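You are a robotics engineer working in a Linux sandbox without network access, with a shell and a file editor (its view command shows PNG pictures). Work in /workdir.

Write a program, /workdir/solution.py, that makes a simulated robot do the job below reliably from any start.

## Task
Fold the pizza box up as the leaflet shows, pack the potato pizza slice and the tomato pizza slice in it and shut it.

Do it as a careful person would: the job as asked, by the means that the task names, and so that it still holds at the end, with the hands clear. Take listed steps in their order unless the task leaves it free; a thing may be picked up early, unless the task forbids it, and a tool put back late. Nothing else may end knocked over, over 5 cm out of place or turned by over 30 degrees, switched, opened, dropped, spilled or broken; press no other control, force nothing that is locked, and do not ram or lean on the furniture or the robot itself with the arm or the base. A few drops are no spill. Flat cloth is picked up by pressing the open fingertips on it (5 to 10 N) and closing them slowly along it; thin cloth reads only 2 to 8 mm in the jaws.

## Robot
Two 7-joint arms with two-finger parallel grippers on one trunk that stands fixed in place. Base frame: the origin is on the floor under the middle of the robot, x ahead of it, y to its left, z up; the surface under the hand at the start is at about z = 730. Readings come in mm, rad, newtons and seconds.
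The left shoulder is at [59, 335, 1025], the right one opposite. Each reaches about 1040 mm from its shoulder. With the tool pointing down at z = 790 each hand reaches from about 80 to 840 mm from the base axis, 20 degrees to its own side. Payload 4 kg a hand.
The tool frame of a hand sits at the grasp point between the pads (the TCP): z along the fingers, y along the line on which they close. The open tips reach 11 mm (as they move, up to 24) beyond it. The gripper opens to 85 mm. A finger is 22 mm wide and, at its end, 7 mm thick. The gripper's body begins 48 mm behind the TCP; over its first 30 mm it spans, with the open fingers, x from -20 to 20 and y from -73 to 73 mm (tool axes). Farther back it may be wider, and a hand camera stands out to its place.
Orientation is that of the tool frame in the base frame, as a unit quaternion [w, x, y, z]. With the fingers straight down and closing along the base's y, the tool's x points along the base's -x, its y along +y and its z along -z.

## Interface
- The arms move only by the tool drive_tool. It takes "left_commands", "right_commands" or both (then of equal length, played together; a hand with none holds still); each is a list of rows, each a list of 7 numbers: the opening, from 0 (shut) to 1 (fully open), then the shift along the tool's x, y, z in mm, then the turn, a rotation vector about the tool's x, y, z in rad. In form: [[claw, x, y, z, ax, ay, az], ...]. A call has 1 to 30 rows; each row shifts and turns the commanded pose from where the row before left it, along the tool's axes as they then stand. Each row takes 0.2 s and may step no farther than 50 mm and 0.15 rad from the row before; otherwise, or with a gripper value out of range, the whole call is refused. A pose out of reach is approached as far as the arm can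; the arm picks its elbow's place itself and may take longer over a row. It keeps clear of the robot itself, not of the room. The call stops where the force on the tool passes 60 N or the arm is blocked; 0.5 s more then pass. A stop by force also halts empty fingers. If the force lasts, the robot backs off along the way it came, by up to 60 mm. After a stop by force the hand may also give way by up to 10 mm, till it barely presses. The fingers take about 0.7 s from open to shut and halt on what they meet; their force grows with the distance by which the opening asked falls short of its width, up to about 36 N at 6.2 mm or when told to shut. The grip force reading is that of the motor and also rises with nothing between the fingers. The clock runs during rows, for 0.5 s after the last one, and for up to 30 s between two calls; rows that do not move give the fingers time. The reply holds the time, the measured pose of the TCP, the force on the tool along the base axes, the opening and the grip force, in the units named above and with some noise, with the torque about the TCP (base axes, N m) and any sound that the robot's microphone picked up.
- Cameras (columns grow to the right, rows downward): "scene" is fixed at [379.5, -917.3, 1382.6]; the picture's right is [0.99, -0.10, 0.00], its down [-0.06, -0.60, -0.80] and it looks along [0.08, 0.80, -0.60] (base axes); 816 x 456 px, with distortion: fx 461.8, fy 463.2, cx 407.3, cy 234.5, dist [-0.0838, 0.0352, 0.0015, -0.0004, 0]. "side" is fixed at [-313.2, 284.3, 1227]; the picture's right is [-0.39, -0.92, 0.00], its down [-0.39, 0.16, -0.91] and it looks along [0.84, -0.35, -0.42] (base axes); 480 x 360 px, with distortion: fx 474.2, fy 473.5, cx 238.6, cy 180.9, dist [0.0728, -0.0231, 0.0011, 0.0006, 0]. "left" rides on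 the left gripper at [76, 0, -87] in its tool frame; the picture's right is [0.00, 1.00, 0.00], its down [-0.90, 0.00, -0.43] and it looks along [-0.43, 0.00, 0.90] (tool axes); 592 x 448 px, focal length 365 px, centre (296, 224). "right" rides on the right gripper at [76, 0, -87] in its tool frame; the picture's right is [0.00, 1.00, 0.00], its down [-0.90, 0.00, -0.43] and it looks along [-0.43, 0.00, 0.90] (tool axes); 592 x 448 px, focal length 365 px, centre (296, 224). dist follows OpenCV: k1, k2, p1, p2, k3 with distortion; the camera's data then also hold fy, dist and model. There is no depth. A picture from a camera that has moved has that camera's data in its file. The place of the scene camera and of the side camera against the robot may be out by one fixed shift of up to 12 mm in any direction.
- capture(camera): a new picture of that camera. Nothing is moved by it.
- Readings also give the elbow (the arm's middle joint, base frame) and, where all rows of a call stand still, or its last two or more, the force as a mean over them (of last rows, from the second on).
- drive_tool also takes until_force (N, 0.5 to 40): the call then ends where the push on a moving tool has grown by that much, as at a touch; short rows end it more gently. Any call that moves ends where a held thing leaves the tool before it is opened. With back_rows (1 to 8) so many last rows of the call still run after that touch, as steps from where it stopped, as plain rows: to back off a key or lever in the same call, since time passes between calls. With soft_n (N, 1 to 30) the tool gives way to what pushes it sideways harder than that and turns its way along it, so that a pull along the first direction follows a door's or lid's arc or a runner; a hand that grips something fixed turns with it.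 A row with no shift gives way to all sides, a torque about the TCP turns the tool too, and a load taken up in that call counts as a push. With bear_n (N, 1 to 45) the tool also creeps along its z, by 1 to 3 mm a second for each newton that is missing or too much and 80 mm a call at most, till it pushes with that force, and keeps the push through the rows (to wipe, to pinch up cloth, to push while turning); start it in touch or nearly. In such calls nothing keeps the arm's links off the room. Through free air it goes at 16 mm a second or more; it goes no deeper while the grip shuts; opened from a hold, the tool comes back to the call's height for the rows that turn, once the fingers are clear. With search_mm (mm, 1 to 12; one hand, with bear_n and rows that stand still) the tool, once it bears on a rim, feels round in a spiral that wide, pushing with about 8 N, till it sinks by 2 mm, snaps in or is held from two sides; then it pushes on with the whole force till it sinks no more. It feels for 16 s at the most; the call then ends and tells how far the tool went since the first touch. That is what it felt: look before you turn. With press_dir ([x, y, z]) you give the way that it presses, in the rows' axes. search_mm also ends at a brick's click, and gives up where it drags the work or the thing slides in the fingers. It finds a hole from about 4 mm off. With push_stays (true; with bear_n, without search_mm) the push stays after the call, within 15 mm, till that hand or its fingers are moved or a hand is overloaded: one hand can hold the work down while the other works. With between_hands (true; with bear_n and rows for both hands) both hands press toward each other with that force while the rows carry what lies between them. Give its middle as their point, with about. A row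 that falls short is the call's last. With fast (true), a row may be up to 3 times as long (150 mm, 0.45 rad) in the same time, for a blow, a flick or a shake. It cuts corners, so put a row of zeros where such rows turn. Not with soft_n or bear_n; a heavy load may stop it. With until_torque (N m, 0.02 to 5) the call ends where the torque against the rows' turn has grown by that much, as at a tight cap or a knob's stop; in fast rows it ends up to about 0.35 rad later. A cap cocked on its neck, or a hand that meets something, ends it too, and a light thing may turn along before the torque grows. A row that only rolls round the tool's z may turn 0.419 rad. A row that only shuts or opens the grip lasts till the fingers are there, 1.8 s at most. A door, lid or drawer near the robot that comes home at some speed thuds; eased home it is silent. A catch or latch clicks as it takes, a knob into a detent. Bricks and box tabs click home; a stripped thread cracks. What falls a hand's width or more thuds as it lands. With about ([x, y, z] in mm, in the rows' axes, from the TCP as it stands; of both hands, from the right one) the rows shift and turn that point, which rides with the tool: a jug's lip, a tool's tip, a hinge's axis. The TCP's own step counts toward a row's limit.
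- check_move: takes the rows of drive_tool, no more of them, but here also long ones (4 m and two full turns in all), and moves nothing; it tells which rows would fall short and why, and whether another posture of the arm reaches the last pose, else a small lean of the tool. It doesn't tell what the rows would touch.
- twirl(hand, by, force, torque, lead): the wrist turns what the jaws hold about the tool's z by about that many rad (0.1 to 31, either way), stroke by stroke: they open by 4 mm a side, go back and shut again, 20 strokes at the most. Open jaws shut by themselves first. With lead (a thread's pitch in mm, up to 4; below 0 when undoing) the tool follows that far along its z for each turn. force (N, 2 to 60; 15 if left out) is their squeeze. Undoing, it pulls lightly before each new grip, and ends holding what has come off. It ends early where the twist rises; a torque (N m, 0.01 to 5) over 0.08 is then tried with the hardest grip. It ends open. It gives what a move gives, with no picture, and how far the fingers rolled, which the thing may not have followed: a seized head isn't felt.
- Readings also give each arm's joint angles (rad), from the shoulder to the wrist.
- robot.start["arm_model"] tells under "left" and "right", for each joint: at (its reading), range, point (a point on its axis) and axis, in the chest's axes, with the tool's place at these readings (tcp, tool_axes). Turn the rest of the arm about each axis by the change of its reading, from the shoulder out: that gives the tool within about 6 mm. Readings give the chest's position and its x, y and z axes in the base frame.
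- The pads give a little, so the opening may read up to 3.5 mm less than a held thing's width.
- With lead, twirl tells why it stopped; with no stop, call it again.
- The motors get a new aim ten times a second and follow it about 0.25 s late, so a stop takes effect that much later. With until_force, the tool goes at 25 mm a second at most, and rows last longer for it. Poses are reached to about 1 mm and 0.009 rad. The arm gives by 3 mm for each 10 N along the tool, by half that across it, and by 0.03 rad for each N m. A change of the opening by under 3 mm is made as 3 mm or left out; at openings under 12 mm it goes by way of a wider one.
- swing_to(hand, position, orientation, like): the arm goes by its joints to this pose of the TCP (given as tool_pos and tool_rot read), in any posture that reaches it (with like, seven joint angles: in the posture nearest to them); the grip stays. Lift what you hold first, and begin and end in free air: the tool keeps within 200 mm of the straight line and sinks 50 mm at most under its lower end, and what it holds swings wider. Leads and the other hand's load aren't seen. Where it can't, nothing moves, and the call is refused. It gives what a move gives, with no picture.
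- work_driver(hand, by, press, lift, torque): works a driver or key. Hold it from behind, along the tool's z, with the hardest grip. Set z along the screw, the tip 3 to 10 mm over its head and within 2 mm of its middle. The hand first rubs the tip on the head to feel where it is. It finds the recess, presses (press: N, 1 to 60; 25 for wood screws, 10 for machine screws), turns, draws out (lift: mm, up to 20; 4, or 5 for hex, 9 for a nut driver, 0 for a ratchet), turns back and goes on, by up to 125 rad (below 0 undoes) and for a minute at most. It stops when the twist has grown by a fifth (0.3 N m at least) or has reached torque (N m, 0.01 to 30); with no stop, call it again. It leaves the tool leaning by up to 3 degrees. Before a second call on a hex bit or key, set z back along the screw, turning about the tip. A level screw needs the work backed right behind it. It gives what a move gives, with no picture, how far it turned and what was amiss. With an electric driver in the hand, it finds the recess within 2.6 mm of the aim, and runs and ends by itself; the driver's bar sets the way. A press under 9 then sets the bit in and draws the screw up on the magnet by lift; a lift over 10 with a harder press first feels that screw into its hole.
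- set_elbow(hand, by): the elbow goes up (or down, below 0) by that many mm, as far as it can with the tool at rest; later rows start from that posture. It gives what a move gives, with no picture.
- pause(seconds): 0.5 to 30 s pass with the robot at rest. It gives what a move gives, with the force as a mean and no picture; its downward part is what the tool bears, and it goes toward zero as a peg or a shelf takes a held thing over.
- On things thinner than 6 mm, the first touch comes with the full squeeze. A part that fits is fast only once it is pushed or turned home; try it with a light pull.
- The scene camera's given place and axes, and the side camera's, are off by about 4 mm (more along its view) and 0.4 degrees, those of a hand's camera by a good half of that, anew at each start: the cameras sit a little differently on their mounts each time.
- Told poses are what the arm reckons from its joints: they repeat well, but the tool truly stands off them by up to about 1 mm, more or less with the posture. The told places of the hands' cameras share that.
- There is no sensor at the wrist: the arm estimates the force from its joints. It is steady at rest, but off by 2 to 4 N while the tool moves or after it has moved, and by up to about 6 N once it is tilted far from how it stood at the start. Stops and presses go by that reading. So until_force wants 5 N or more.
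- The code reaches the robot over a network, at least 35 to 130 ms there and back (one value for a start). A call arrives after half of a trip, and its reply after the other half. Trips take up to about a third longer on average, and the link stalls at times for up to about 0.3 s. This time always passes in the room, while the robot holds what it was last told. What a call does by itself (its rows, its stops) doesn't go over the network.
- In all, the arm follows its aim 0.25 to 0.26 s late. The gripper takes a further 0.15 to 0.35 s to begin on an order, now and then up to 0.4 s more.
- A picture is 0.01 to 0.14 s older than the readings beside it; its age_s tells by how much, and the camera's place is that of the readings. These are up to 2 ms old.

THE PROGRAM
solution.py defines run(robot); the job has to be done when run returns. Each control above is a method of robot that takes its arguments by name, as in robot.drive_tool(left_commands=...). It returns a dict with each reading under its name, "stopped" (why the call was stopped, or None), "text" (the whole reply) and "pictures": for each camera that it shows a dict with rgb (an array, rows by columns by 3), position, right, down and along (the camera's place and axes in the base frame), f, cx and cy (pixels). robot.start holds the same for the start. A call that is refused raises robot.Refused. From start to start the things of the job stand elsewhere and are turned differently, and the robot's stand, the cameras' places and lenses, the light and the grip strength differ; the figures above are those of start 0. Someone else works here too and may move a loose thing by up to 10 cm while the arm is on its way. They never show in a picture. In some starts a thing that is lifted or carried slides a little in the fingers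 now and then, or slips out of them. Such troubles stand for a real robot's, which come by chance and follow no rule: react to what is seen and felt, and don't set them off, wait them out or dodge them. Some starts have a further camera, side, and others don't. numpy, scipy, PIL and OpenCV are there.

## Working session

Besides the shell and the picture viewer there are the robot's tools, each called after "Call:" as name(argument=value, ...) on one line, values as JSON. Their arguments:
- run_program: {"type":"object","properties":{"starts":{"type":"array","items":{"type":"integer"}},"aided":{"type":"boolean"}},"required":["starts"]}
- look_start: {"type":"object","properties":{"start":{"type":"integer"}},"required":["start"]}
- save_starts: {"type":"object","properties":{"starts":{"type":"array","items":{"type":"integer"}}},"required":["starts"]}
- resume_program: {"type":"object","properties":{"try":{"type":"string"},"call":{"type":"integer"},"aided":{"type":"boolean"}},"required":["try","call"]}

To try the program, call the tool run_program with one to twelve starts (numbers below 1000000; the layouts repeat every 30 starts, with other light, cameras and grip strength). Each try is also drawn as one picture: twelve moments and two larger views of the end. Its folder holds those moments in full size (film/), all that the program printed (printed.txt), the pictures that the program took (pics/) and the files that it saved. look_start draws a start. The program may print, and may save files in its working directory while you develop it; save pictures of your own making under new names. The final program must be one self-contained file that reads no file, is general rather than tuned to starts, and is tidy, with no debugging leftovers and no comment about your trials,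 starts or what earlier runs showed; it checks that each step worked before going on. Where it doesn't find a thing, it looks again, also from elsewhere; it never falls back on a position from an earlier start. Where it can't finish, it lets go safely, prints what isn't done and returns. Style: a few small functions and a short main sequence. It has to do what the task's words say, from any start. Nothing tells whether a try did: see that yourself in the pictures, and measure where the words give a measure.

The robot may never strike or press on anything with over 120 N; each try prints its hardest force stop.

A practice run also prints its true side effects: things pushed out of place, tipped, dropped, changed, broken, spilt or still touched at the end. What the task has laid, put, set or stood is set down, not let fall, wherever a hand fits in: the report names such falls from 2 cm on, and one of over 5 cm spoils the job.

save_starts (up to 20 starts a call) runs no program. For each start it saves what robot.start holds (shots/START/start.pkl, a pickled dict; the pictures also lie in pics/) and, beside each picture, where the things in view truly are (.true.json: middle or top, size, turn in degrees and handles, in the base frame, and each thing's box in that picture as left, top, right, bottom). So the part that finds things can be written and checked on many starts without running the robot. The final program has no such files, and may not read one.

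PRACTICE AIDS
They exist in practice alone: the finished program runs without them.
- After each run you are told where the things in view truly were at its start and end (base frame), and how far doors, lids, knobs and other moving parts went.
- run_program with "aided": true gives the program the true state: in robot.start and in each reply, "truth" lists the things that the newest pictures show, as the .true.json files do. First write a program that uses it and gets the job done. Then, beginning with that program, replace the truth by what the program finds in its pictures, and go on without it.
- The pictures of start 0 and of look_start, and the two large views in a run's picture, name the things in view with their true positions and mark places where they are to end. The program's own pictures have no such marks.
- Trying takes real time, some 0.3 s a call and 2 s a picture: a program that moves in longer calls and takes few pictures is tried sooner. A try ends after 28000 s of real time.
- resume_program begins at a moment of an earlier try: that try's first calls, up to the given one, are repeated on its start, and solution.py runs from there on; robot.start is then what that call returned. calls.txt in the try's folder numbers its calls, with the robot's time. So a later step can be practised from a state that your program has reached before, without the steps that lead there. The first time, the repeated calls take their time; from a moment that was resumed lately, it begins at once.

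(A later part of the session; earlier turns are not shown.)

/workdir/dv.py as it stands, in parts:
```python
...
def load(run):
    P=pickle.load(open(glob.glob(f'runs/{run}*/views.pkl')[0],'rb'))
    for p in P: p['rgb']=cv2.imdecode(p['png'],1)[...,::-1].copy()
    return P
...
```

View /workdir/runs/083_start129/film.png

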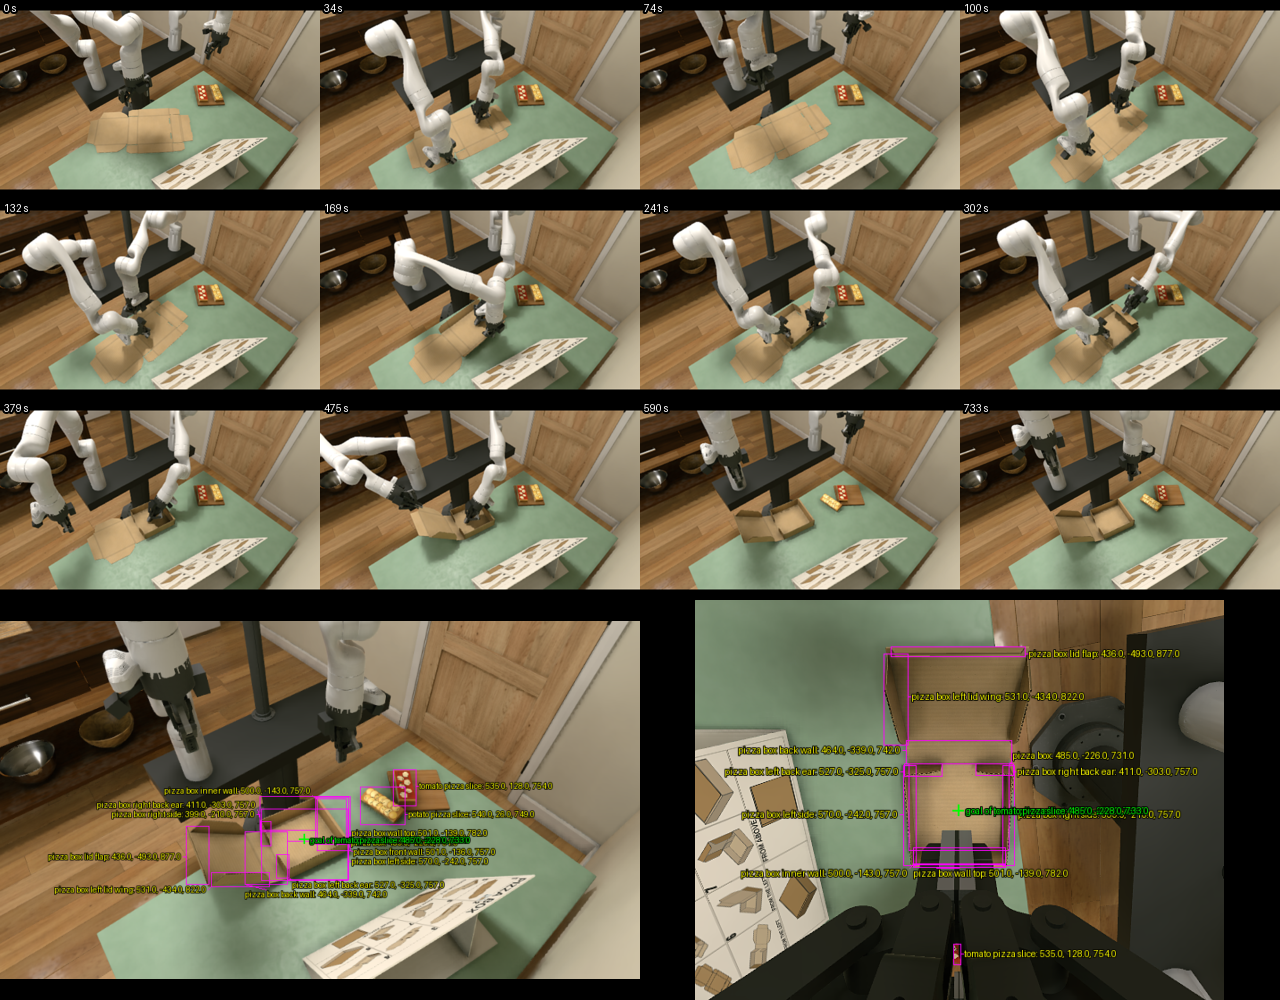

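```bash
cd /workdir; ls runs/083_start129; ls runs/083_start129/pics | tail -60 | tr '\n' ' '; echo; tail -120 runs/083_start129/calls.txt | cut -c1-220; cat dev.py
```

```text
calls.txt
film
film.png
pics
printed.txt
solution.py
320_left.json 320_left.png 321_right.json 321_right.png 324_left.json 324_left.png 326_left.json 326_left.png 328_left.json 328_left.png 329_right.json 329_right.png 331_left.json 331_left.png 333_left.json 333_left.png 335_left.json 335_left.png 336_right.json 336_right.png 338_left.json 338_left.png 341_left.json 341_left.png 343_left.json 343_left.png 344_right.json 344_right.png 346_left.json 346_left.png 348_left.json 348_left.png 350_left.json 350_left.png 351_right.json 351_right.png 353_left.json 353_left.png 355_left.json 355_left.png 357_left.json 357_left.png 358_right.json 358_right.png 361_left.json 361_left.png 363_left.json 363_left.png 365_left.json 365_left.png 366_right.json 366_right.png 368_left.json 368_left.png 370_left.json 370_left.png 372_left.json 372_left.png 373_right.json 373_right.png 
212 431.7 s drive_tool
213 436.4 s drive_tool
214 447.0 s pause
215 450.7 s drive_tool
216 451.9 s drive_tool
217 457.2 s drive_tool
218 457.3 s capture
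219 457.4 s capture
220 465.3 s drive_tool
221 467.6 s drive_tool
222 469.7 s drive_tool
223 470.9 s drive_tool
224 472.8 s drive_tool
225 475.2 s drive_tool
226 479.9 s drive_tool
227 490.5 s pause
228 494.2 s drive_tool
229 495.4 s drive_tool
230 500.7 s drive_tool
231 500.8 s capture
232 500.9 s capture
233 506.1 s drive_tool
234 508.1 s drive_tool
235 509.2 s drive_tool
236 511.2 s drive_tool
237 513.7 s drive_tool
238 520.3 s drive_tool
239 521.9 s drive_tool
240 524.6 s drive_tool
241 525.8 s drive_tool
242 528.7 s drive_tool
243 528.8 s capture
244 528.9 s capture
245 534.3 s drive_tool
246 534.3 s capture
247 540.7 s drive_tool
248 540.8 s capture
249 544.6 s drive_tool
250 546.2 s drive_tool
251 547.7 s drive_tool
252 547.8 s capture
253 549.5 s drive_tool
254 549.6 s capture
255 553.8 s drive_tool
256 556.4 s drive_tool
257 556.4 s capture
258 556.6 s capture
259 559.5 s drive_tool
260 559.6 s capture
261 559.7 s capture
262 561.9 s drive_tool
263 561.9 s capture
264 567.8 s drive_tool
265 567.9 s capture
266 575.4 s drive_tool
267 589.9 s swing_to
268 602.9 s swing_to
269 603.7 s drive_tool
270 603.7 s capture
271 603.8 s capture
272 606.8 s drive_tool
273 606.9 s capture
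274 607.0 s capture
275 610.2 s drive_tool
276 610.2 s capture
277 610.3 s capture
278 613.5 s drive_tool
279 613.5 s capture
280 613.6 s capture
281 629.9 s drive_tool
282 630.0 s capture
283 638.4 s drive_tool
284 638.5 s capture
285 644.0 s drive_tool
286 644.1 s capture
287 644.2 s capture
288 647.0 s drive_tool
289 647.0 s capture
290 652.2 s drive_tool
291 652.2 s capture
292 657.0 s drive_tool
293 657.1 s capture
294 657.2 s capture
295 659.7 s drive_tool
296 659.8 s capture
297 667.4 s drive_tool
298 667.4 s capture
299 672.0 s drive_tool
300 672.0 s capture
301 672.1 s capture
302 674.7 s drive_tool
303 674.8 s capture
304 681.4 s drive_tool
305 681.5 s capture
306 685.8 s drive_tool
307 685.8 s capture
308 685.9 s capture
309 688.5 s drive_tool
310 688.5 s capture
311 694.8 s drive_tool
312 694.8 s capture
313 700.0 s drive_tool
314 700.1 s capture
315 700.2 s capture
316 702.8 s drive_tool
317 702.8 s capture
318 709.1 s drive_tool
319 709.2 s capture
320 713.2 s drive_tool
321 713.2 s capture
322 713.3 s capture
323 716.7 s drive_tool
324 716.7 s capture
325 724.3 s drive_tool
326 724.3 s capture
327 729.0 s drive_tool
328 729.0 s capture
329 729.1 s capture
330 731.3 s drive_tool
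331 733.3 s drive_tool


# ================================================================ dev wrapper
import pickle as _pk, sys as _sys, time as _tm, glob as _gl, traceback as _tb
_LOG=open('log.txt','w'); _T={}; _ANG={}; _S={'box':None,'pics':[],'t0':_tm.time(),'saved':{},'free':None}
def _say(*a): print(*a,file=_LOG,flush=True)
_SH={'left side':('side',-1),'right side':('side',1),'left front ear':('ear',-1,-1),'right front ear':('ear',1,-1),'left back ear':('ear',-1,1),'right back ear':('ear',1,1),'front wall':'front','wall top':'top','inner wall':'inner','back wall':'back','lid':'lid','left lid wing':('wing',-1),'right lid wing':('wing',1),'lid flap':'flap'}
def _nm(k): return k if isinstance(k,str) else k[0][0]+''.join('+' if v>0 else '-' for v in k[1:])
def _upd(r):
    for t in r.get('truth') or []: _T[t['name']]=t
def _tbox():
    if 'pizza box' not in _T: return None
    t=_T['pizza box']; return Box(*t['centre'][:2],t['yaw']%360).changed({v:_T['pizza box '+k]['now'] for k,v in _SH.items() if 'pizza box '+k in _T})
_f=lambda v: ','.join(f'{x:.0f}' for x in v)
def _state():
    t=_tbox(); b=_S['box']
    if t is None or b is None: return ''
    o=_f(b.frame()[1].T[:2]@(t.frame()[0]-b.frame()[0]))+f",{wrap(t['yaw']-b['yaw']):.0f}"+(f" tilt{_T['pizza box']['tilt']}" if _T['pizza box']['tilt'] else '')
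    for k in _SH.values():
        if abs(t[k]-_ANG.get(k,0))>1.9: o+=f" {_nm(k)}={t[k]:.0f}"; _ANG[k]=t[k]
    return o
class _Robot:
    def __init__(s,r): s._r=r; s.start=r.start; s.Refused=r.Refused; _upd(r.start); s.n=0
    def __getattr__(s,name):
        def call(**kw):
            r=getattr(s._r,name)(**kw); _upd(r); s.n+=1
            extra=[l for l in r['text'].split('\n') if not l.startswith(('clock','left_','right_','chest','left joints','right joints','stops so far','left joints','right joints'))]
            if name=='capture':
                P=r['pictures'][kw['camera']]; H=_S['hands']; h=kw['camera']
                _S['pics'].append(dict({k:v for k,v in P.items() if k!='rgb'},png=cv2.imencode('.png',P['rgb'][...,::-1])[1],hand=h,width=H.width(h) if h in END else 0,mount=H.mount[h].copy() if h in END else None,truth=dict(_T),box=_S['box'].state if _S['box'] else None,clock=H.reading['clock'],by=_sys._getframe(2).f_code.co_name,tool=H.pose(h) if h in END else None))
            elif extra: _say('   !',*[e.split('; the commanded')[0].replace('out of reach, approached as far as the arm can','OOR').replace('(1 is at the shoulder)','') for e in extra])
            return r
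        return call
_move=Hands.move
def _logged(s,paths,step=40.0,**kw):
    fr=_sys._getframe(1)
    if fr.f_code.co_name=='travel': fr=fr.f_back
    try: return _move(s,paths,step,**kw)
    finally:
        b=_S['box'] or Box(0,0,0); c,B=b.frame(); o=f"[{s.reading['clock']:.0f}] {fr.f_code.co_name[:9]}:{fr.f_lineno-fr.f_code.co_firstlineno}"
        for h in paths:
            p,A=s.pose(h); o+=f" {h[0].upper()}({_f(B.T@(p+A[:,2]*tip_reach(s.width(h))-c))})"
            e=B.T@s.lag(h)
            if np.linalg.norm(e)>2.2: o+=f" e({_f(e)}) F({_f(B.T@vec(*s.reading[h+'_contact_force']))})"
            if s.width(h)>0.5: o+=f" w{s.width(h):.1f}"
            if 40<s.width(h)<60: o+=f" g{s.reading[h+'_gripper_force']:.1f}"
            if abs(s.reading[h+'_joint angles'][6])>2.9: o+=f" J7 {s.reading[h+'_joint angles'][6]:.2f}"
        _say(o,'|',_state())
Hands.move=_logged
_press=Hands.press
def _press2(s,h,*a): _press(s,h,*a); _say(f"   press {h} F({_f(s.force(h))})")
Hands.press=_press2
_init=Hands.__init__
def _init2(s,robot): _init(s,robot); _S['hands']=s
Hands.__init__=_init2
_mis=misfit
def misfit(*a,**k):
    r=_mis(*a,**k); _S['support']=f'{r:.3f}'; return r
_S['support']=''
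def _wrap(name):
    f=globals()[name]
    def g(*a,**k):
        r=f(*a,**k); b=r[0] if isinstance(r,tuple) else r; _S['box']=b; t=_tbox(); H=_S['hands']
        if name=='survey' and _S['free'] is None: _S['free']=table_map(r[1])[0]|footprint(b,10)
        _say(f"== {name} call {H.robot.n} pic {len(_S['pics'])} real {_tm.time()-_S['t0']:.0f} at {_f(b.place())} mis {_S['support']} err {_state()} ::",*[f"{_nm(q)}={b[q]:.0f}"+(f"/{t[q]:.0f}" if t else '') for q in PANELS if abs(b[q])>3 or (t and abs(t[q])>3)],'j7',*[round(H.reading[h+'_joint angles'][6],1) for h in END])
        _S['saved'][H.reading['clock'],H.robot.n]=dict(key=_key(H.reading),box=b.state,mount={h:m.copy() for h,m in H.mount.items()},free=_S['free'],slices=[dict(score=q.score,place=q.place.copy(),st=list(q.stencils.values())) for q in _S.get('slices',())],opening={h:H.aim[h][2] for h in END})
        _pk.dump(_S['saved'],open('state.pkl','wb'))
        return r
    globals()[name]=g
def _key(r): return vec(r['clock']/4,*r['left_tool_pos'],*r['right_tool_pos'])
for _n in ('survey','inspect','calibrate'): _wrap(_n)
_SN=('potato pizza slice','tomato pizza slice')
def _serr(q):
    n=_SN[_S['slices'].index(q)]; o=f"{n[:3]} at {_f(q.place)}"; t=_T.get(n)
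    if not t: return o
    a=t['yaw']+90; d=(q.place[:2]-t['centre'][:2])@turn(Z,a)[:2,:2]
    return o+f" err {_f([*d,q.place[2]+730-t['foot_top_z'][1],wrap(q.place[3]-a,180)])}"+(f" TILT {t['tilt']}" if t['tilt'] else '')
_fs=find_slices
def find_slices(*a):
    r=_S['slices']=_fs(*a); _say('== slices',*[f"{q.score:.2f} "+_serr(q) for q in r]); return r
_match=match
def match(*a,**k):
    r=_match(*a,**k); _S['score']=r[0]; return r
_find=Slice.find
def _find2(s,*a,**k):
    r=_find(s,*a,**k); _say(f"== find pic {len(_S['pics'])} call {_S['hands'].robot.n} {_S['score']:.2f}",_serr(s)); return r
Slice.find=_find2
_holding=holding
def holding(H,q):
    r=_holding(H,q); t=_T.get(_SN[_S['slices'].index(q)]); hp=held_place(H)
    _say(f"== hold {r} {_S['score']:.2f} g{H.grip(L):.1f} slid {q.slid:.0f} rel",t and _f((vec(*t['centre'])-hp[:3]-(0,0,720))@turn(Z,hp[3]))+f" t{t['tilt']}"); return r
_watch=watch
def watch(H,b):
    r=_watch(H,b); _say('== watch','same' if r is b else r and _f(r.place())); return r
_run=run
def run(robot):
    robot=_Robot(robot)
    try:
        if robot.start['clock']>0.01:
            k=_key(robot.start)
            for f in sorted(_gl.glob('/workdir/runs/*/state.pkl'))[::-1]:
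                d=min(_pk.load(open(f,'rb')).values(),key=lambda d:np.abs(d['key']-k).max() if isinstance(d,dict) else 1e9)
                if isinstance(d,dict) and np.abs(d['key']-k).max()<1.5: break
            else: raise SystemExit('NO STATE')
            H=Hands(robot); H.mount=d['mount']; b=Box(0,0,0).changed(d['box']); _S['box']=b; _S['free']=d['free']; _say('resumed',f)
            for h in END: H.aim[h]=(*H.aim[h][:2],d['opening'][h])
            _S['slices']=[Slice.__new__(Slice) for q in d['slices']]
            for q,v in zip(_S['slices'],d['slices']): vars(q).update(v,in_hand=None,slid=0,stencils={detail:v['st'][0],partial(sauce,least=1.75):v['st'][1]})
            resume(H,b,d['free'],_S['slices'])
        else: _run(robot)
    except Exception: _say(_tb.format_exc()); raise
    finally:
        _pk.dump(_S['pics'],open('views.pkl','wb'))
        if _tbox(): _say('END',' '.join(f"{_nm(k)}={_tbox()[k]:.0f}" for k in _SH.values()))
```

```bash
cd /workdir && ls runs/083_start129/pics/*.png | tail -52 | xargs -n1 basename | tr '\n' ' '; python3 - <<'E'
import cv2,glob,numpy as np,json
fs=sorted(glob.glob('runs/083_start129/pics/*_left.png'))
fs=[f for f in fs if int(f.split('/')[-1][:3])>=280]
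print(len(fs))
ims=[]
for f in fs[:20]:
    im=cv2.resize(cv2.imread(f),(355,269)); j=json.load(open(f[:-4]+'.json'))
    cv2.putText(im,f.split('/')[-1][:3]+' '+str(np.round(j['position']).astype(int).tolist()),(4,16),0,0.5,(0,255,255),1); ims.append(im)
while len(ims)%4: ims.append(np.zeros_like(ims[0]))
cv2.imwrite('v/m.png',np.vstack([np.hstack(ims[i:i+4]) for i in range(0,len(ims),4)]))
E
```

```text
254_left.png 255_right.png 269_left.png 270_right.png 282_left.png 283_right.png 285_left.png 287_left.png 291_left.png 293_left.png 296_right.png 297_left.png 300_left.png 301_right.png 303_left.png 305_left.png 311_left.png 312_right.png 314_left.png 315_right.png 317_left.png 318_right.png 320_left.png 321_right.png 324_left.png 326_left.png 328_left.png 329_right.png 331_left.png 333_left.png 335_left.png 336_right.png 338_left.png 341_left.png 343_left.png 344_right.png 346_left.png 348_left.png 350_left.png 351_right.png 353_left.png 355_left.png 357_left.png 358_right.png 361_left.png 363_left.png 365_left.png 366_right.png 368_left.png 370_left.png 372_left.png 373_right.png 34
```

View /workdir/v/m.png

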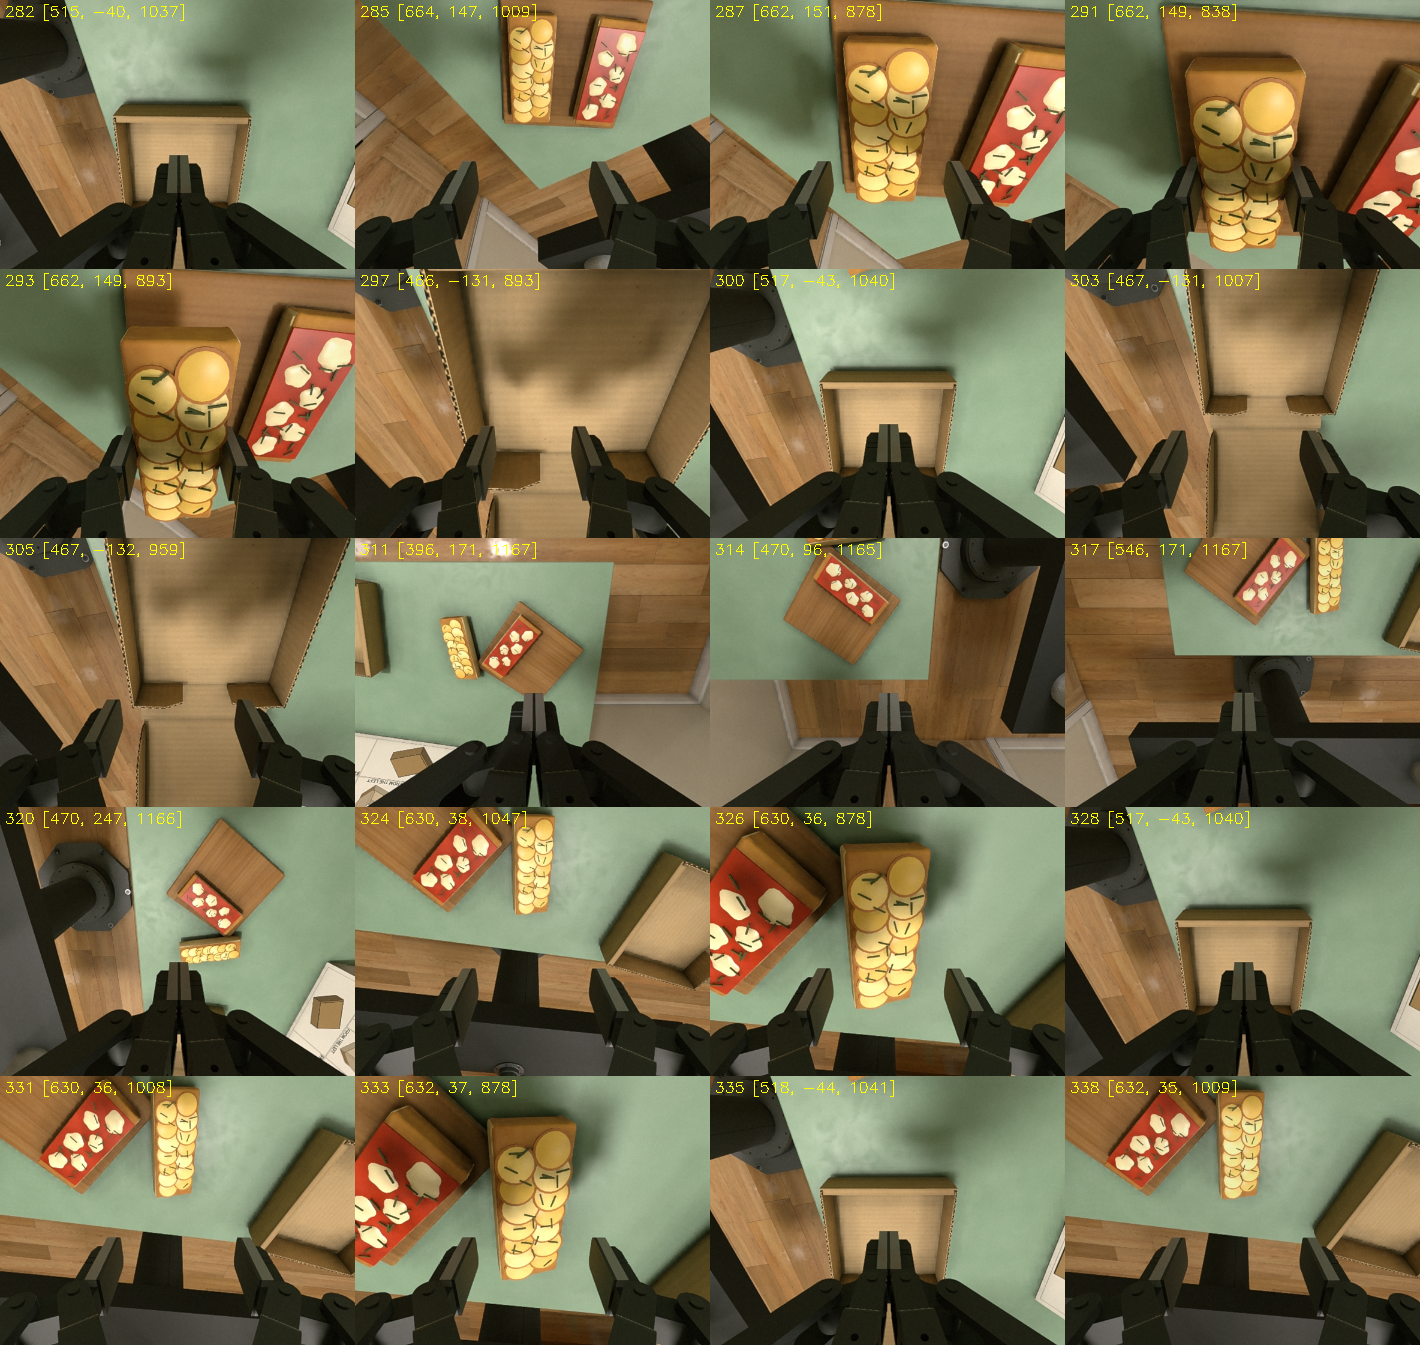

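```bash
cd /workdir && grep -h '== hold' runs/082_*/log.txt | cut -c1-100; echo; for d in runs/083_* runs/077_* runs/076_*; do n=$(tail -150 $d/calls.txt | wc -l); echo -n "$(basename $d) "; python3 - $d <<'E'
import sys,glob,json
d=sys.argv[1]
fs=sorted(glob.glob(d+'/pics/*_left.json'))
z=[json.load(open(f))['position'] for f in fs]
print(sum(1 for p in z if p[2]<860), 'grasps;', sum(1 for p in z if p[2]>1100)//4,'sweeps')
E
done; cat runs/083_start129/pics/326_left.json; cat dv.py
```

```text
== hold True 0.61 g1.0 slid 0 rel 1,-0,-1 t0
== hold True 0.54 g1.2 slid 0 rel 1,1,-1 t0
== hold True 0.53 g0.9 slid 0 rel 1,1,-1 t1
== hold True 0.79 g0.9 slid 2 rel -1,0,0 t0
== hold True 0.72 g0.8 slid 0 rel -1,1,1 t0
== hold True 0.62 g1.2 slid 0 rel -1,1,1 t0
== hold True 0.65 g0.8 slid 2 rel 2,-0,-0 t0
== hold True 0.53 g1.0 slid 2 rel 2,-1,-0 t0
== hold True 0.55 g0.5 slid 2 rel 2,0,0 t0
== hold True 0.65 g0.9 slid 2 rel -0,-1,-1 t0
== hold True 0.77 g1.2 slid 2 rel -1,-1,-1 t1
== hold True 0.66 g1.4 slid 0 rel -1,-0,-1 t0
== hold True 0.72 g1.1 slid 0 rel -2,-0,-0 t0
== hold True 0.61 g1.3 slid 0 rel -2,0,-0 t0
== hold True 0.59 g1.2 slid 0 rel -3,-0,-1 t0
== hold True 0.77 g2.4 slid 2 rel -1,0,-0 t0
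== hold False 0.29 g0.0 slid 2 rel 257,53,-66 t0
== hold True 0.75 g1.3 slid 2 rel -0,-0,1 t0
== hold True 0.75 g1.5 slid 2 rel -0,-1,0 t0
== hold True 0.65 g0.9 slid 2 rel -1,0,1 t0
== hold True 0.63 g2.1 slid 0 rel -0,-1,-0 t0
== hold True 0.69 g2.0 slid 0 rel -1,1,-0 t0
== hold True 0.65 g3.0 slid 0 rel -1,-0,-1 t0
== hold True 0.80 g1.2 slid 0 rel 0,-0,1 t0
== hold True 0.76 g2.0 slid 0 rel -0,1,1 t0
== hold True 0.70 g1.6 slid 0 rel -0,-0,1 t0
== hold True 0.74 g1.2 slid 0 rel 2,0,-0 t0
== hold True 0.60 g1.3 slid 0 rel 3,1,-1 t1
== hold True 0.61 g1.5 slid 0 rel 2,0,-1 t1
== hold True 0.80 g1.3 slid 4 rel -2,-0,-1 t2
== hold True 0.70 g1.8 slid 4 rel -2,0,-1 t2
== hold True 0.54 g1.6 slid 4 rel -2,-0,-1 t2

083_start127 4 grasps; 1 sweeps
083_start128 4 grasps; 1 sweeps
083_start129 1 grasps; 3 sweeps
083_start130 4 grasps; 1 sweeps
083_start131 5 grasps; 1 sweeps
083_start132 4 grasps; 1 sweeps
083_start133 4 grasps; 1 sweeps
083_start134 4 grasps; 1 sweeps
083_start135 4 grasps; 1 sweeps
083_start136 2 grasps; 1 sweeps
083_start137 4 grasps; 1 sweeps
083_start155 4 grasps; 1 sweeps
077_start112 4 grasps; 1 sweeps
077_start113 4 grasps; 1 sweeps
077_start114 4 grasps; 1 sweeps
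077_start115 4 grasps; 1 sweeps
077_start116 4 grasps; 1 sweeps
077_start117 4 grasps; 1 sweeps
077_start118 4 grasps; 1 sweeps
077_start119 4 grasps; 1 sweeps
077_start120 4 grasps; 1 sweeps
077_start121 4 grasps; 2 sweeps
077_start122 4 grasps; 1 sweeps
077_start123 4 grasps; 1 sweeps
076_start100 4 grasps; 1 sweeps
076_start101 4 grasps; 1 sweeps
076_start102 4 grasps; 1 sweeps
076_start103 4 grasps; 1 sweeps
076_start104 4 grasps; 1 sweeps
076_start105 4 grasps; 1 sweeps
076_start106 4 grasps; 1 sweeps
076_start107 4 grasps; 1 sweeps
076_start108 10 grasps; 2 sweeps
076_start109 4 grasps; 1 sweeps
076_start110 5 grasps; 1 sweeps
076_start111 4 grasps; 1 sweeps
{"position": [629.5, 36.0, 877.7], "right": [0.158, -0.9875, -0.0019], "down": [-0.8023, -0.1294, 0.5827], "along": [-0.5756, -0.0906, -0.8126], "f": 365.3, "cx": 296.0, "cy": 224.0, "age_s": 0.05}import pickle,glob,sys
from core import *
np.set_printoptions(suppress=True,precision=1,linewidth=200)
SH={'left side':('side',-1),'right side':('side',1),'left front ear':('ear',-1,-1),'right front ear':('ear',1,-1),'left back ear':('ear',-1,1),'right back ear':('ear',1,1),'front wall':'front','wall top':'top','inner wall':'inner','back wall':'back','lid':'lid','left lid wing':('wing',-1),'right lid wing':('wing',1),'lid flap':'flap'}
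def load(run):
    P=pickle.load(open(glob.glob(f'runs/{run}*/views.pkl')[0],'rb'))
    for p in P: p['rgb']=cv2.imdecode(p['png'],1)[...,::-1].copy()
    return P
def view(p,mount=None): return View(p,p['mount'].copy() if mount is None else mount,p['width'])
def tbox(p):
    T=p['truth']; t=T['pizza box']; return Box(*t['centre'][:2],t['yaw']%360).changed({v:T['pizza box '+k]['now'] for k,v in SH.items() if 'pizza box '+k in T})
def draw(p,box=None,reach=3,v=None):
    v=v or view(p); im=p['rgb'][...,::-1].copy()
    if box is not None:
        for o in box.outlines().values(): cv2.polylines(im,[np.round(v.project(o)*8).astype(np.int32)],True,(255,0,0),1,cv2.LINE_AA,3)
        for q in v.find_edges(box,reach)[2]: cv2.circle(im,tuple(np.round(q).astype(int).tolist()),2,(0,0,255),-1)
    return im
def sheet(ims,cols,scale=1,name='v/m.png'):
    h=max(i.shape[0] for i in ims); w=max(i.shape[1] for i in ims); W=np.zeros((h*((len(ims)+cols-1)//cols),w*cols,3),np.uint8)
    for k,i in enumerate(ims): W[k//cols*h:k//cols*h+i.shape[0],k%cols*w:k%cols*w+i.shape[1]]=i if i.ndim==3 else i[...,None]
    cv2.imwrite(name,cv2.resize(W,None,fx=scale,fy=scale,interpolation=cv2.INTER_AREA))
if __name__=='__main__':
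    P=load(sys.argv[1]); ims=[]
    for a in sys.argv[3:]:
        p=P[int(a)]; im=draw(p,tbox(p) if 'pizza box' in p['truth'] else None); cv2.putText(im,a,(4,20),0,.7,(0,255,255),2); ims.append(im)
    c=int(sys.argv[2]); sheet(ims,c,min(1,1500/592/c))
```

```bash
cd /workdir && for d in runs/*/; do s=$(grep -h '^SNUG' $d/solution.py 2>/dev/null | cut -c1-14); [ -n "$s" ] && echo "$(basename $d) $s $(grep -h -o ' w4[0-9]\.[0-9] g[0-9.]*' $d/log.txt 2>/dev/null | tr -d '\n' | cut -c1-170)"; done | awk '{k=substr($1,1,3); if (c[k]++<3) print}'; ls; ls *.py | head -80
```

```text
055_start11 SNUG = 46.0  #  w49.6 g0.9 w45.6 g2.8 w45.1 g2.8 w45.1 g3.5 w45.1 g3.8 w45.1 g3.8 w45.1 g3.0 w45.1 g3.0 w48.7 g1.3 w46.8 g1.6 w46.8 g1.0 w46.8 g1.3 w46.8 g1.4 w46.8 g1.9 w46.8 g1.7 w46.
056_start33 SNUG = 46.0  #  w42.9 g2.0
056_start35 SNUG = 46.0  #  w42.0 g0.3 w40.4 g0.1 w42.0 g3.3 w41.6 g0.1
056_start42 SNUG = 46.0  #  w42.3 g1.7 w40.3 g0.1 w40.3 g0.0
057_start50 SNUG = 46.0  # 
058_start50 SNUG = 46.0  # 
059_start50 SNUG = 46.0  # 
060_start50 SNUG = 46.0  # 
061_start35 SNUG = 46.0  #  w43.2 g1.8 w44.0 g0.0 w44.0 g0.1 w44.0 g25.7 w44.0 g0.0 w43.2 g25.0 w44.4 g0.2 w44.4 g24.8 w44.0 g0.0 w44.0 g25.2
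062_start35 SNUG = 46.0  #  w42.0 g0.1
063_start35 SNUG = 46.0  # 
064_start60 SNUG = 46.0  #  w41.9 g0.3 w46.8 g2.3 w46.8 g1.7 w46.8 g2.1 w46.8 g1.9 w46.8 g1.9 w46.8 g1.8 w46.8 g2.5 w49.7 g0.7 w46.8 g2.2 w46.8 g1.5 w46.4 g2.2 w46.4 g1.9 w46.4 g2.2 w46.4 g2.0 w46.
064_start61 SNUG = 46.0  #  w42.3 g0.7 w49.6 g1.1 w46.5 g2.5 w46.5 g2.1 w46.5 g2.3 w46.5 g2.5 w46.5 g2.1 w46.5 g2.0 w46.5 g2.2 w45.9 g2.7 w45.9 g2.3 w45.9 g2.1 w45.9 g2.4 w45.9 g2.6 w45.9 g2.7 w45.
064_start63 SNUG = 46.0  #  w42.5 g0.8 w49.5 g0.8 w46.0 g2.7 w46.0 g2.6 w46.0 g2.4 w46.0 g2.0 w46.0 g2.0 w46.0 g2.2 w46.0 g2.9 w49.5 g0.1 w46.0 g2.4 w46.0 g2.2 w46.0 g2.3 w46.0 g2.5 w46.0 g2.4 w46.
065_start62 SNUG = 46.0  #  w45.2 g3.8 w46.7 g2.2 w46.7 g1.8 w46.7 g2.0 w46.7 g1.6 w46.7 g2.4 w46.7 g2.8 w46.0 g3.0 w45.6 g2.7 w45.2 g2.4 w45.2 g2.8 w45.2 g2.9 w45.2 g2.9 w45.2 g2.4 w45.2 g2.0 w45.
065_start65 SNUG = 46.0  #  w49.6 g1.2 w46.4 g1.2 w46.4 g1.4 w46.4 g1.2 w46.4 g1.1 w46.1 g5.4 w44.4 g2.4 w44.4 g2.5 w44.4 g2.8 w44.4 g2.4 w44.4 g2.5 w44.7 g2.1 w45.2 g4.0 w46.4 g0.1 w49.3 g9.4 w45.
065_start71 SNUG = 46.0  #  w46.8 g1.3 w46.8 g1.7 w46.8 g0.7 w46.8 g1.4 w46.8 g1.6 w46.8 g0.9 w46.8 g1.2 w46.8 g0.5 w45.2 g3.0 w45.2 g3.0 w45.2 g2.9 w45.2 g3.0 w45.2 g3.3 w45.2 g3.2 w45.2 g2.9 w45.
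066_start62 SNUG = 46.0  #  w43.3 g2.3 w49.8 g0.8 w45.2 g3.4 w45.2 g3.4 w45.2 g3.3 w45.2 g3.2 w45.2 g2.7 w45.2 g3.5 w49.8 g0.7 w45.2 g3.5 w44.8 g3.4 w46.7 g1.8 w46.7 g1.5 w46.7 g1.7 w46.7 g2.0 w40.
066_start65 SNUG = 46.0  #  w42.3 g1.6 w49.6 g0.8 w45.5 g2.6 w45.5 g2.0 w45.5 g2.8 w45.5 g2.5 w45.5 g2.6 w45.5 g2.6 w49.9 g0.9 w45.2 g3.2 w45.2 g2.8 w45.2 g3.0 w45.2 g3.5 w45.2 g2.8 w45.2 g2.7
066_start69 SNUG = 46.0  #  w42.5 g1.9
067_start69 SNUG = 46.0  # 
068_start69 SNUG = 46.0  # 
069_start66 SNUG = 46.0  #  w42.8 g0.8 w40.1 g0.1 w40.1 g0.0 w45.2 g3.4 w45.2 g3.9 w45.2 g3.1 w45.2 g3.2 w45.2 g3.2 w45.2 g3.1 w49.6 g0.5 w45.6 g2.9 w45.6 g2.7 w45.6 g2.5 w45.6 g3.1 w45.6 g3.0 w45.
069_start69 SNUG = 46.0  #  w42.8 g1.1 w40.1 g0.2 w40.1 g0.1 w49.3 g1.3 w45.2 g3.5 w45.2 g2.7 w45.2 g2.8 w45.2 g2.9 w45.2 g2.7 w45.2 g3.5 w48.3 g1.0 w46.2 g2.8 w45.9 g2.6 w45.9 g2.1 w45.9 g1.9 w45.
069_start77 SNUG = 46.0  #  w42.1 g0.9 w49.3 g1.1 w46.4 g3.2 w46.4 g3.1 w46.4 g2.5 w46.4 g2.9 w46.4 g2.7 w46.4 g2.5 w49.7 g0.2 w49.3 g6.5 w46.8 g0.8 w46.8 g1.2 w46.8 g1.8 w46.8 g1.7 w46.8 g1.3
070_start81 SNUG = 46.0  # 
071_start81 SNUG = 46.0  # 
072_start81 SNUG = 46.0  # 
073_start81 SNUG = 46.0  # 
074_start81 SNUG = 46.0  # 
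075_start81 SNUG = 46.0  # 
076_start100 SNUG = 47.5  #  w42.8 g1.0 w40.1 g0.1 w40.1 g0.1 w45.6 g3.1 w45.6 g2.3 w45.6 g3.1 w45.6 g3.1 w45.6 g2.5 w45.6 g3.0 w47.3 g2.1 w46.9 g1.4 w46.9 g1.9 w46.9 g1.3 w46.9 g2.1 w46.9 g1.4 w40.
076_start101 SNUG = 47.5  #  w42.0 g0.6 w48.4 g1.9 w48.4 g1.4 w48.4 g1.4 w48.4 g1.2 w48.4 g0.9 w48.1 g0.6 w48.1 g2.2 w48.1 g1.7 w48.1 g1.2 w48.1 g1.3 w48.1 g1.1 w48.1 g1.3
076_start102 SNUG = 47.5  #  w42.4 g0.2 w46.0 g2.2 w46.0 g2.5 w46.0 g2.4 w46.0 g2.4 w46.0 g2.8 w46.0 g2.0 w48.1 g1.8 w48.1 g1.1 w48.1 g1.3 w47.7 g1.1 w47.7 g1.4 w47.7 g1.3
077_start112 SNUG = 47.5  # 
077_start113 SNUG = 47.5  # 
077_start114 SNUG = 47.5  # 
078_start121 SNUG = 47.5  #  w48.1 g1.3 w48.1 g1.3 w47.6 g0.1
079_start121 SNUG = 47.5  #  w45.2 g3.3 w44.7 g3.5 w44.7 g2.8
080_start121 SNUG = 47.5  #  w48.1 g1.3 w48.1 g1.3 w48.1 g1.4 w48.1 g1.7 w48.1 g0.8 w48.1 g1.6 w48.1 g0.9 w48.1 g1.7 w48.1 g1.3 w48.1 g1.2 w48.1 g1.6
081_start121 SNUG = 47.5  #  w48.1 g1.3 w48.1 g1.3 w48.1 g1.4
082_start121 SNUG = 47.5  #  w42.4 g1.0 w48.4 g1.7 w48.1 g1.0 w48.1 g1.2 w48.1 g1.0 w48.1 g0.9 w48.1 g1.8 w48.1 g2.0 w48.1 g0.9 w48.1 g0.8 w48.1 g0.7 w48.1 g1.2 w48.1 g1.0
082_start124 SNUG = 47.5  #  w42.3 g1.7 w47.9 g0.8 w47.9 g1.0 w47.9 g1.0 w47.9 g0.5 w47.9 g1.5 w47.9 g1.5 w47.9 g0.9 w47.9 g1.2 w47.9 g0.8 w47.9 g1.4 w47.9 g1.4
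082_start125 SNUG = 47.5  #  w42.3 g0.8
083_start127 SNUG = 47.5  # 
083_start128 SNUG = 47.5  # 
083_start129 SNUG = 47.5  # 
build
core.py
dev.py
dry.py
dv.py
final_v1.py
final_v2.py
ik.py
layouts.py
lg
lib0.py
lib1.py
main0.py
main1.py
mont.py
pics
reach_main.py
rect.py
rep.py
runs
shots
sm
solution.py
src
start0
steps1.py
steps1_v39.py
t.py
t1.py
t10.py
t11.py
t12.py
t13.py
t14.py
t15.py
t16.py
t17.py
t18.py
t19.py
t2.py
t20.py
t21.py
t22.py
t23.py
t24.py
t25.py
t26.py
t27.py
t28.py
t29.py
t3.py
t4.py
t5.py
t6.py
t7.py
t8.py
t9.py
truth.py
tv.py
v
x1.py
x2.py
x3.py
x4.py
x5.py
x6.py
x7.py
x8.py
x9.par
x9.py
core.py
dev.py
dry.py
dv.py
final_v1.py
final_v2.py
ik.py
layouts.py
lib0.py
lib1.py
main0.py
main1.py
mont.py
reach_main.py
rect.py
rep.py
solution.py
steps1.py
steps1_v39.py
t.py
t1.py
t10.py
t11.py
t12.py
t13.py
t14.py
t15.py
t16.py
t17.py
t18.py
t19.py
t2.py
t20.py
t21.py
t22.py
t23.py
t24.py
t25.py
t26.py
t27.py
t28.py
t29.py
t3.py
t4.py
t5.py
t6.py
t7.py
t8.py
t9.py
truth.py
tv.py
x1.py
x2.py
x3.py
x4.py
x5.py
x6.py
x7.py
x8.py
x9.py
```

```bash
cd /workdir && grep -h '^SNUG' runs/055*/solution.py runs/075*/solution.py runs/076_start100/solution.py; ls -d runs/05[0-5]* runs/04[5-9]*; for f in x*.py; do echo "--- $f"; grep -n -i -E 'slice|SNUG|piece' $f | head -8; done; grep -l -i -E 'dent|squash' runs/*/printed.txt runs/*/log.txt runs/*/calls.txt 2>/dev/null | head; cat runs/082_start126/log.txt | sed -n '/== find/,$p' | cut -c1-170 | head -70
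```

```text
SNUG = 46.0  # an opening that holds a slice and leaves no dent
SNUG = 46.0  # an opening that holds a slice and leaves no dent
SNUG = 47.5  # an opening that holds a slice and leaves no dent
runs/045_start11
runs/046_start11
runs/047_start11
runs/047_start20
runs/047_start25
runs/047_start3
runs/048_start1
runs/048_start13
runs/048_start2
runs/048_start20
runs/049_start11
runs/049_start2
runs/050_start2
runs/051_start2
runs/052_start11
runs/052_start2
runs/053_start1
runs/053_start11
runs/053_start13
runs/053_start2
runs/053_start20
runs/053_start3
runs/053_start5
runs/053_start9
runs/054_start1
runs/054_start11
runs/054_start13
runs/054_start2
runs/054_start3
runs/055_start11
--- x1.py
1:def resume(H,box,free,slices):
2:    for piece, side in zip(slices, (1, -1)):
3:        box = pack(H, box, piece, side)
--- x2.py
--- x3.py
3:    t={q['name']:q for q in robot.start['truth']}['potato pizza slice']
7:        q=[q for q in (d if isinstance(d,list) else d['things']) if q['name']=='potato pizza slice'][0]
14:    t=_T['potato pizza slice']; p=vec(*t['centre'][:2],34,t['yaw']+90); az=facing(p[3])
23:        r=H.reading; _say(f"  {tag} w{H.width(L):.1f} g{H.grip(L):.1f}",_T['potato pizza slice']['centre'],_T['potato pizza slice']['size'],_T['potato pizza slice']['tilt'])
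--- x4.py
1:def resume(H,box,free,slices):
--- x5.py
1:def resume(H,box,free,slices):
--- x6.py
1:def _hs(H,piece,tag):
2:    position, axes = H.pose(L); tip = position + tip_reach(SNUG) * axes[:, 2]
3:    s,pl=match([H.look(L)], detail, piece.pattern, tip[:2], 90, tip[2] - TABLE + BITE + vec(-6, -3, 0, 3))
4:    t=_T.get(_SN[_S['slices'].index(piece)]); d=(vec(*t['centre'])-tip)@turn(Z,azimuth_of(axes))
7:    H=Hands(robot); box,views=survey(H); slices=find_slices(H,views)
9:      for piece in slices:
10:        locate(H,piece)
11:        ok=pick(H,piece)
--- x7.py
2:def resume(H, box, free, slices):
--- x8.py
--- x9.py
6:        t=_T['potato pizza slice']; hp=held_place(H)
== find pic 41 call 210 0.79 pot at 360,158,34,318 err -3,-3,-2,1
[480] pick:3 L(110,-357,60) w68.4 | 1,-1,-0
== find pic 42 call 212 0.67 pot at 360,158,34,318 err -3,-3,-2,1
[485] pick:8 L(110,-357,15) w68.4 | 1,-1,-0
[486] pick:10 L(109,-357,15) w57.6 g0.0 | 1,-1,-0
[488] pick:10 L(110,-358,15) w48.1 g1.1 | 1,-1,-0
[490] pick:12 L(109,-357,71) w48.1 g1.1 | 1,-1,-0
== hold True 0.72 g1.1 slid 0 rel -2,-0,-0 t0
[496] carry:4 L(37,3,69) e(2,0,-1) F(1,-0,-0) w48.1 g1.3 | 1,-1,-0
== watch same
== hold True 0.61 g1.3 slid 0 rel -2,0,-0 t0
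[499] set_down:3 L(35,2,70) w48.1 g1.8 | 1,-1,-0
[500] set_down:6 L(35,3,33) w48.1 g1.2 | 1,-1,-0
== hold True 0.59 g1.2 slid 0 rel -3,-0,-1 t0
[504] set_down:6 L(34,3,9) e(-1,0,2) F(1,1,3) w48.1 g1.7 | 1,-1,-0
[507] set_down:12 L(35,3,131) w56.9 g0.0 | 4,-2,1
[508] go_to_vie:10 L(-0,-110,200) R(-0,200,370) | 4,-2,1
== inspect call 229 pic 49 real 974 at 430,-206,175 mis 0.003 err 0,-0,0 :: front=91/89 top=85/92 inner=95/87 back=25/26 lid=16/15 flap=59/59 s+=90/89 w+=87/87 e++=86/88 
[511] from_near:1 L(32,4,190) w68.0 | 0,-0,0
== find pic 50 call 231 0.75 pot at 394,-209,22,87 err -0,-3,-5,2
[520] from_near:1 L(46,-427,190) w68.0 | 0,-0,0
== find pic 51 call 233 1.05 tom at 422,222,34,132 err -1,-2,-2,0
[528] pick:3 L(46,-425,59) w68.0 | 0,-0,0
== find pic 52 call 235 1.02 tom at 422,222,34,132 err -1,-2,-2,0
[533] pick:8 L(46,-425,14) w68.0 | 0,-0,0
[534] pick:10 L(46,-425,14) w56.9 g0.0 | 0,-0,0
[536] pick:10 L(46,-426,15) w46.1 g2.2 | 0,-0,0
[538] pick:12 L(46,-426,70) w46.1 g2.4 | 0,-0,0
== hold True 0.77 g2.4 slid 2 rel -1,0,-0 t0
   ! stopped in row 10 (left hand): the held thing left the tool
[545] carry:4 L(-34,3,69) w48.4 g0.0 | 0,-0,0
== watch same
== hold False 0.29 g0.0 slid 2 rel 257,53,-66 t0
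[550] go_to_vie:10 L(1,-110,199) R(1,200,370) | 0,-0,0
== inspect call 248 pic 58 real 1045 at 430,-206,175 mis 0.003 err 0,-0,0 :: front=91/89 top=85/92 inner=95/87 back=25/26 lid=16/15 flap=59/59 s+=89/89 w+=87/87 e++=86/88
[552] from_near:1 L(-35,3,191) w68.4 | 0,-0,0
== find pic 59 call 250 0.25 tom at 465,-212,25,445 err 7,263,1,77
[558] from_near:1 L(-34,3,140) w68.4 | 0,-0,0
== find pic 60 call 252 0.30 tom at 465,-212,25,445 err 7,263,1,77
[566] sweeps:5 L(-35,3,307) R(1,200,370) | 0,-0,0
[594] sweeps:14 L(-6,-379,326) R(-52,140,326) | 0,-0,0
[598] sweeps:14 L(-5,-378,326) R(-53,139,325) | 0,-0,0
[601] sweeps:14 L(-6,-379,326) R(-53,139,326) | 0,-0,0
[604] sweeps:14 L(-5,-379,326) R(-53,140,325) | 0,-0,0
== find pic 68 call 267 0.80 tom at 435,52,22,189 err -0,-3,-2,1
[619] from_near:1 L(20,-257,230) w68.0 | 0,-0,0
== find pic 69 call 269 0.75 tom at 435,52,22,189 err -0,-3,-2,1
[626] pick:3 L(18,-257,49) w68.0 | 0,-0,0
== find pic 70 call 271 0.96 tom at 435,52,22,189 err -0,-3,-2,1
[630] pick:8 L(18,-257,2) w68.0 | 0,-0,0
[632] pick:10 L(18,-257,3) w56.9 g0.2 | 0,-0,0
   ! stopped in row 5 (left hand): the held thing left the tool
[635] pick:10 L(19,-258,3) w48.1 g2.2 | 0,-0,0
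[637] pick:12 L(19,-258,70) w48.1 g1.3 | 0,-0,0
== hold True 0.75 g1.3 slid 2 rel -0,-0,1 t0
[641] carry:4 L(-34,4,70) w48.1 g1.5 | 0,-0,0
== watch same
== hold True 0.75 g1.5 slid 2 rel -0,-1,0 t0
[644] set_down:3 L(-37,1,71) e(-2,-2,1) F(1,1,0) w48.1 g0.9 | 0,-0,0
[646] set_down:6 L(-34,3,35) w48.1 g0.9 | 0,-0,0
== hold True 0.65 g0.9 slid 2 rel -1,0,1 t0
[650] set_down:6 L(-35,4,10) w48.1 g1.8 | 0,-0,0
[653] set_down:12 L(-35,4,131) w56.9 g0.1 | -2,-0,0
[654] go_to_vie:10 L(-1,-110,201) R(-0,200,370) | -2,-0,0
== inspect call 289 pic 77 real 1213 at 433,-206,174 mis 0.003 err 1,0,1 :: front=91/89 top=85/92 inner=95/87 back=25/26 lid=16/14 flap=59/59 s+=89/89 w+=87/87 e++=86/88 
[656] from_near:1 L(-32,4,189) w68.0 | 1,0,1
== find pic 78 call 291 0.98 tom at 463,-214,22,264 err 1,-2,-5,-1
[666] lower_lid:4 L(0,-115,37) w40.0 R(2,284,100) | 1,0,1
[667] lower_lid:7 L(-0,-103,38) w40.0 R(-1,270,117) | 1,0,1
[675] lower_lid:9 R(0,45,80) | 1,1,1 e-+=90 e++=90 back=90 lid=60
```

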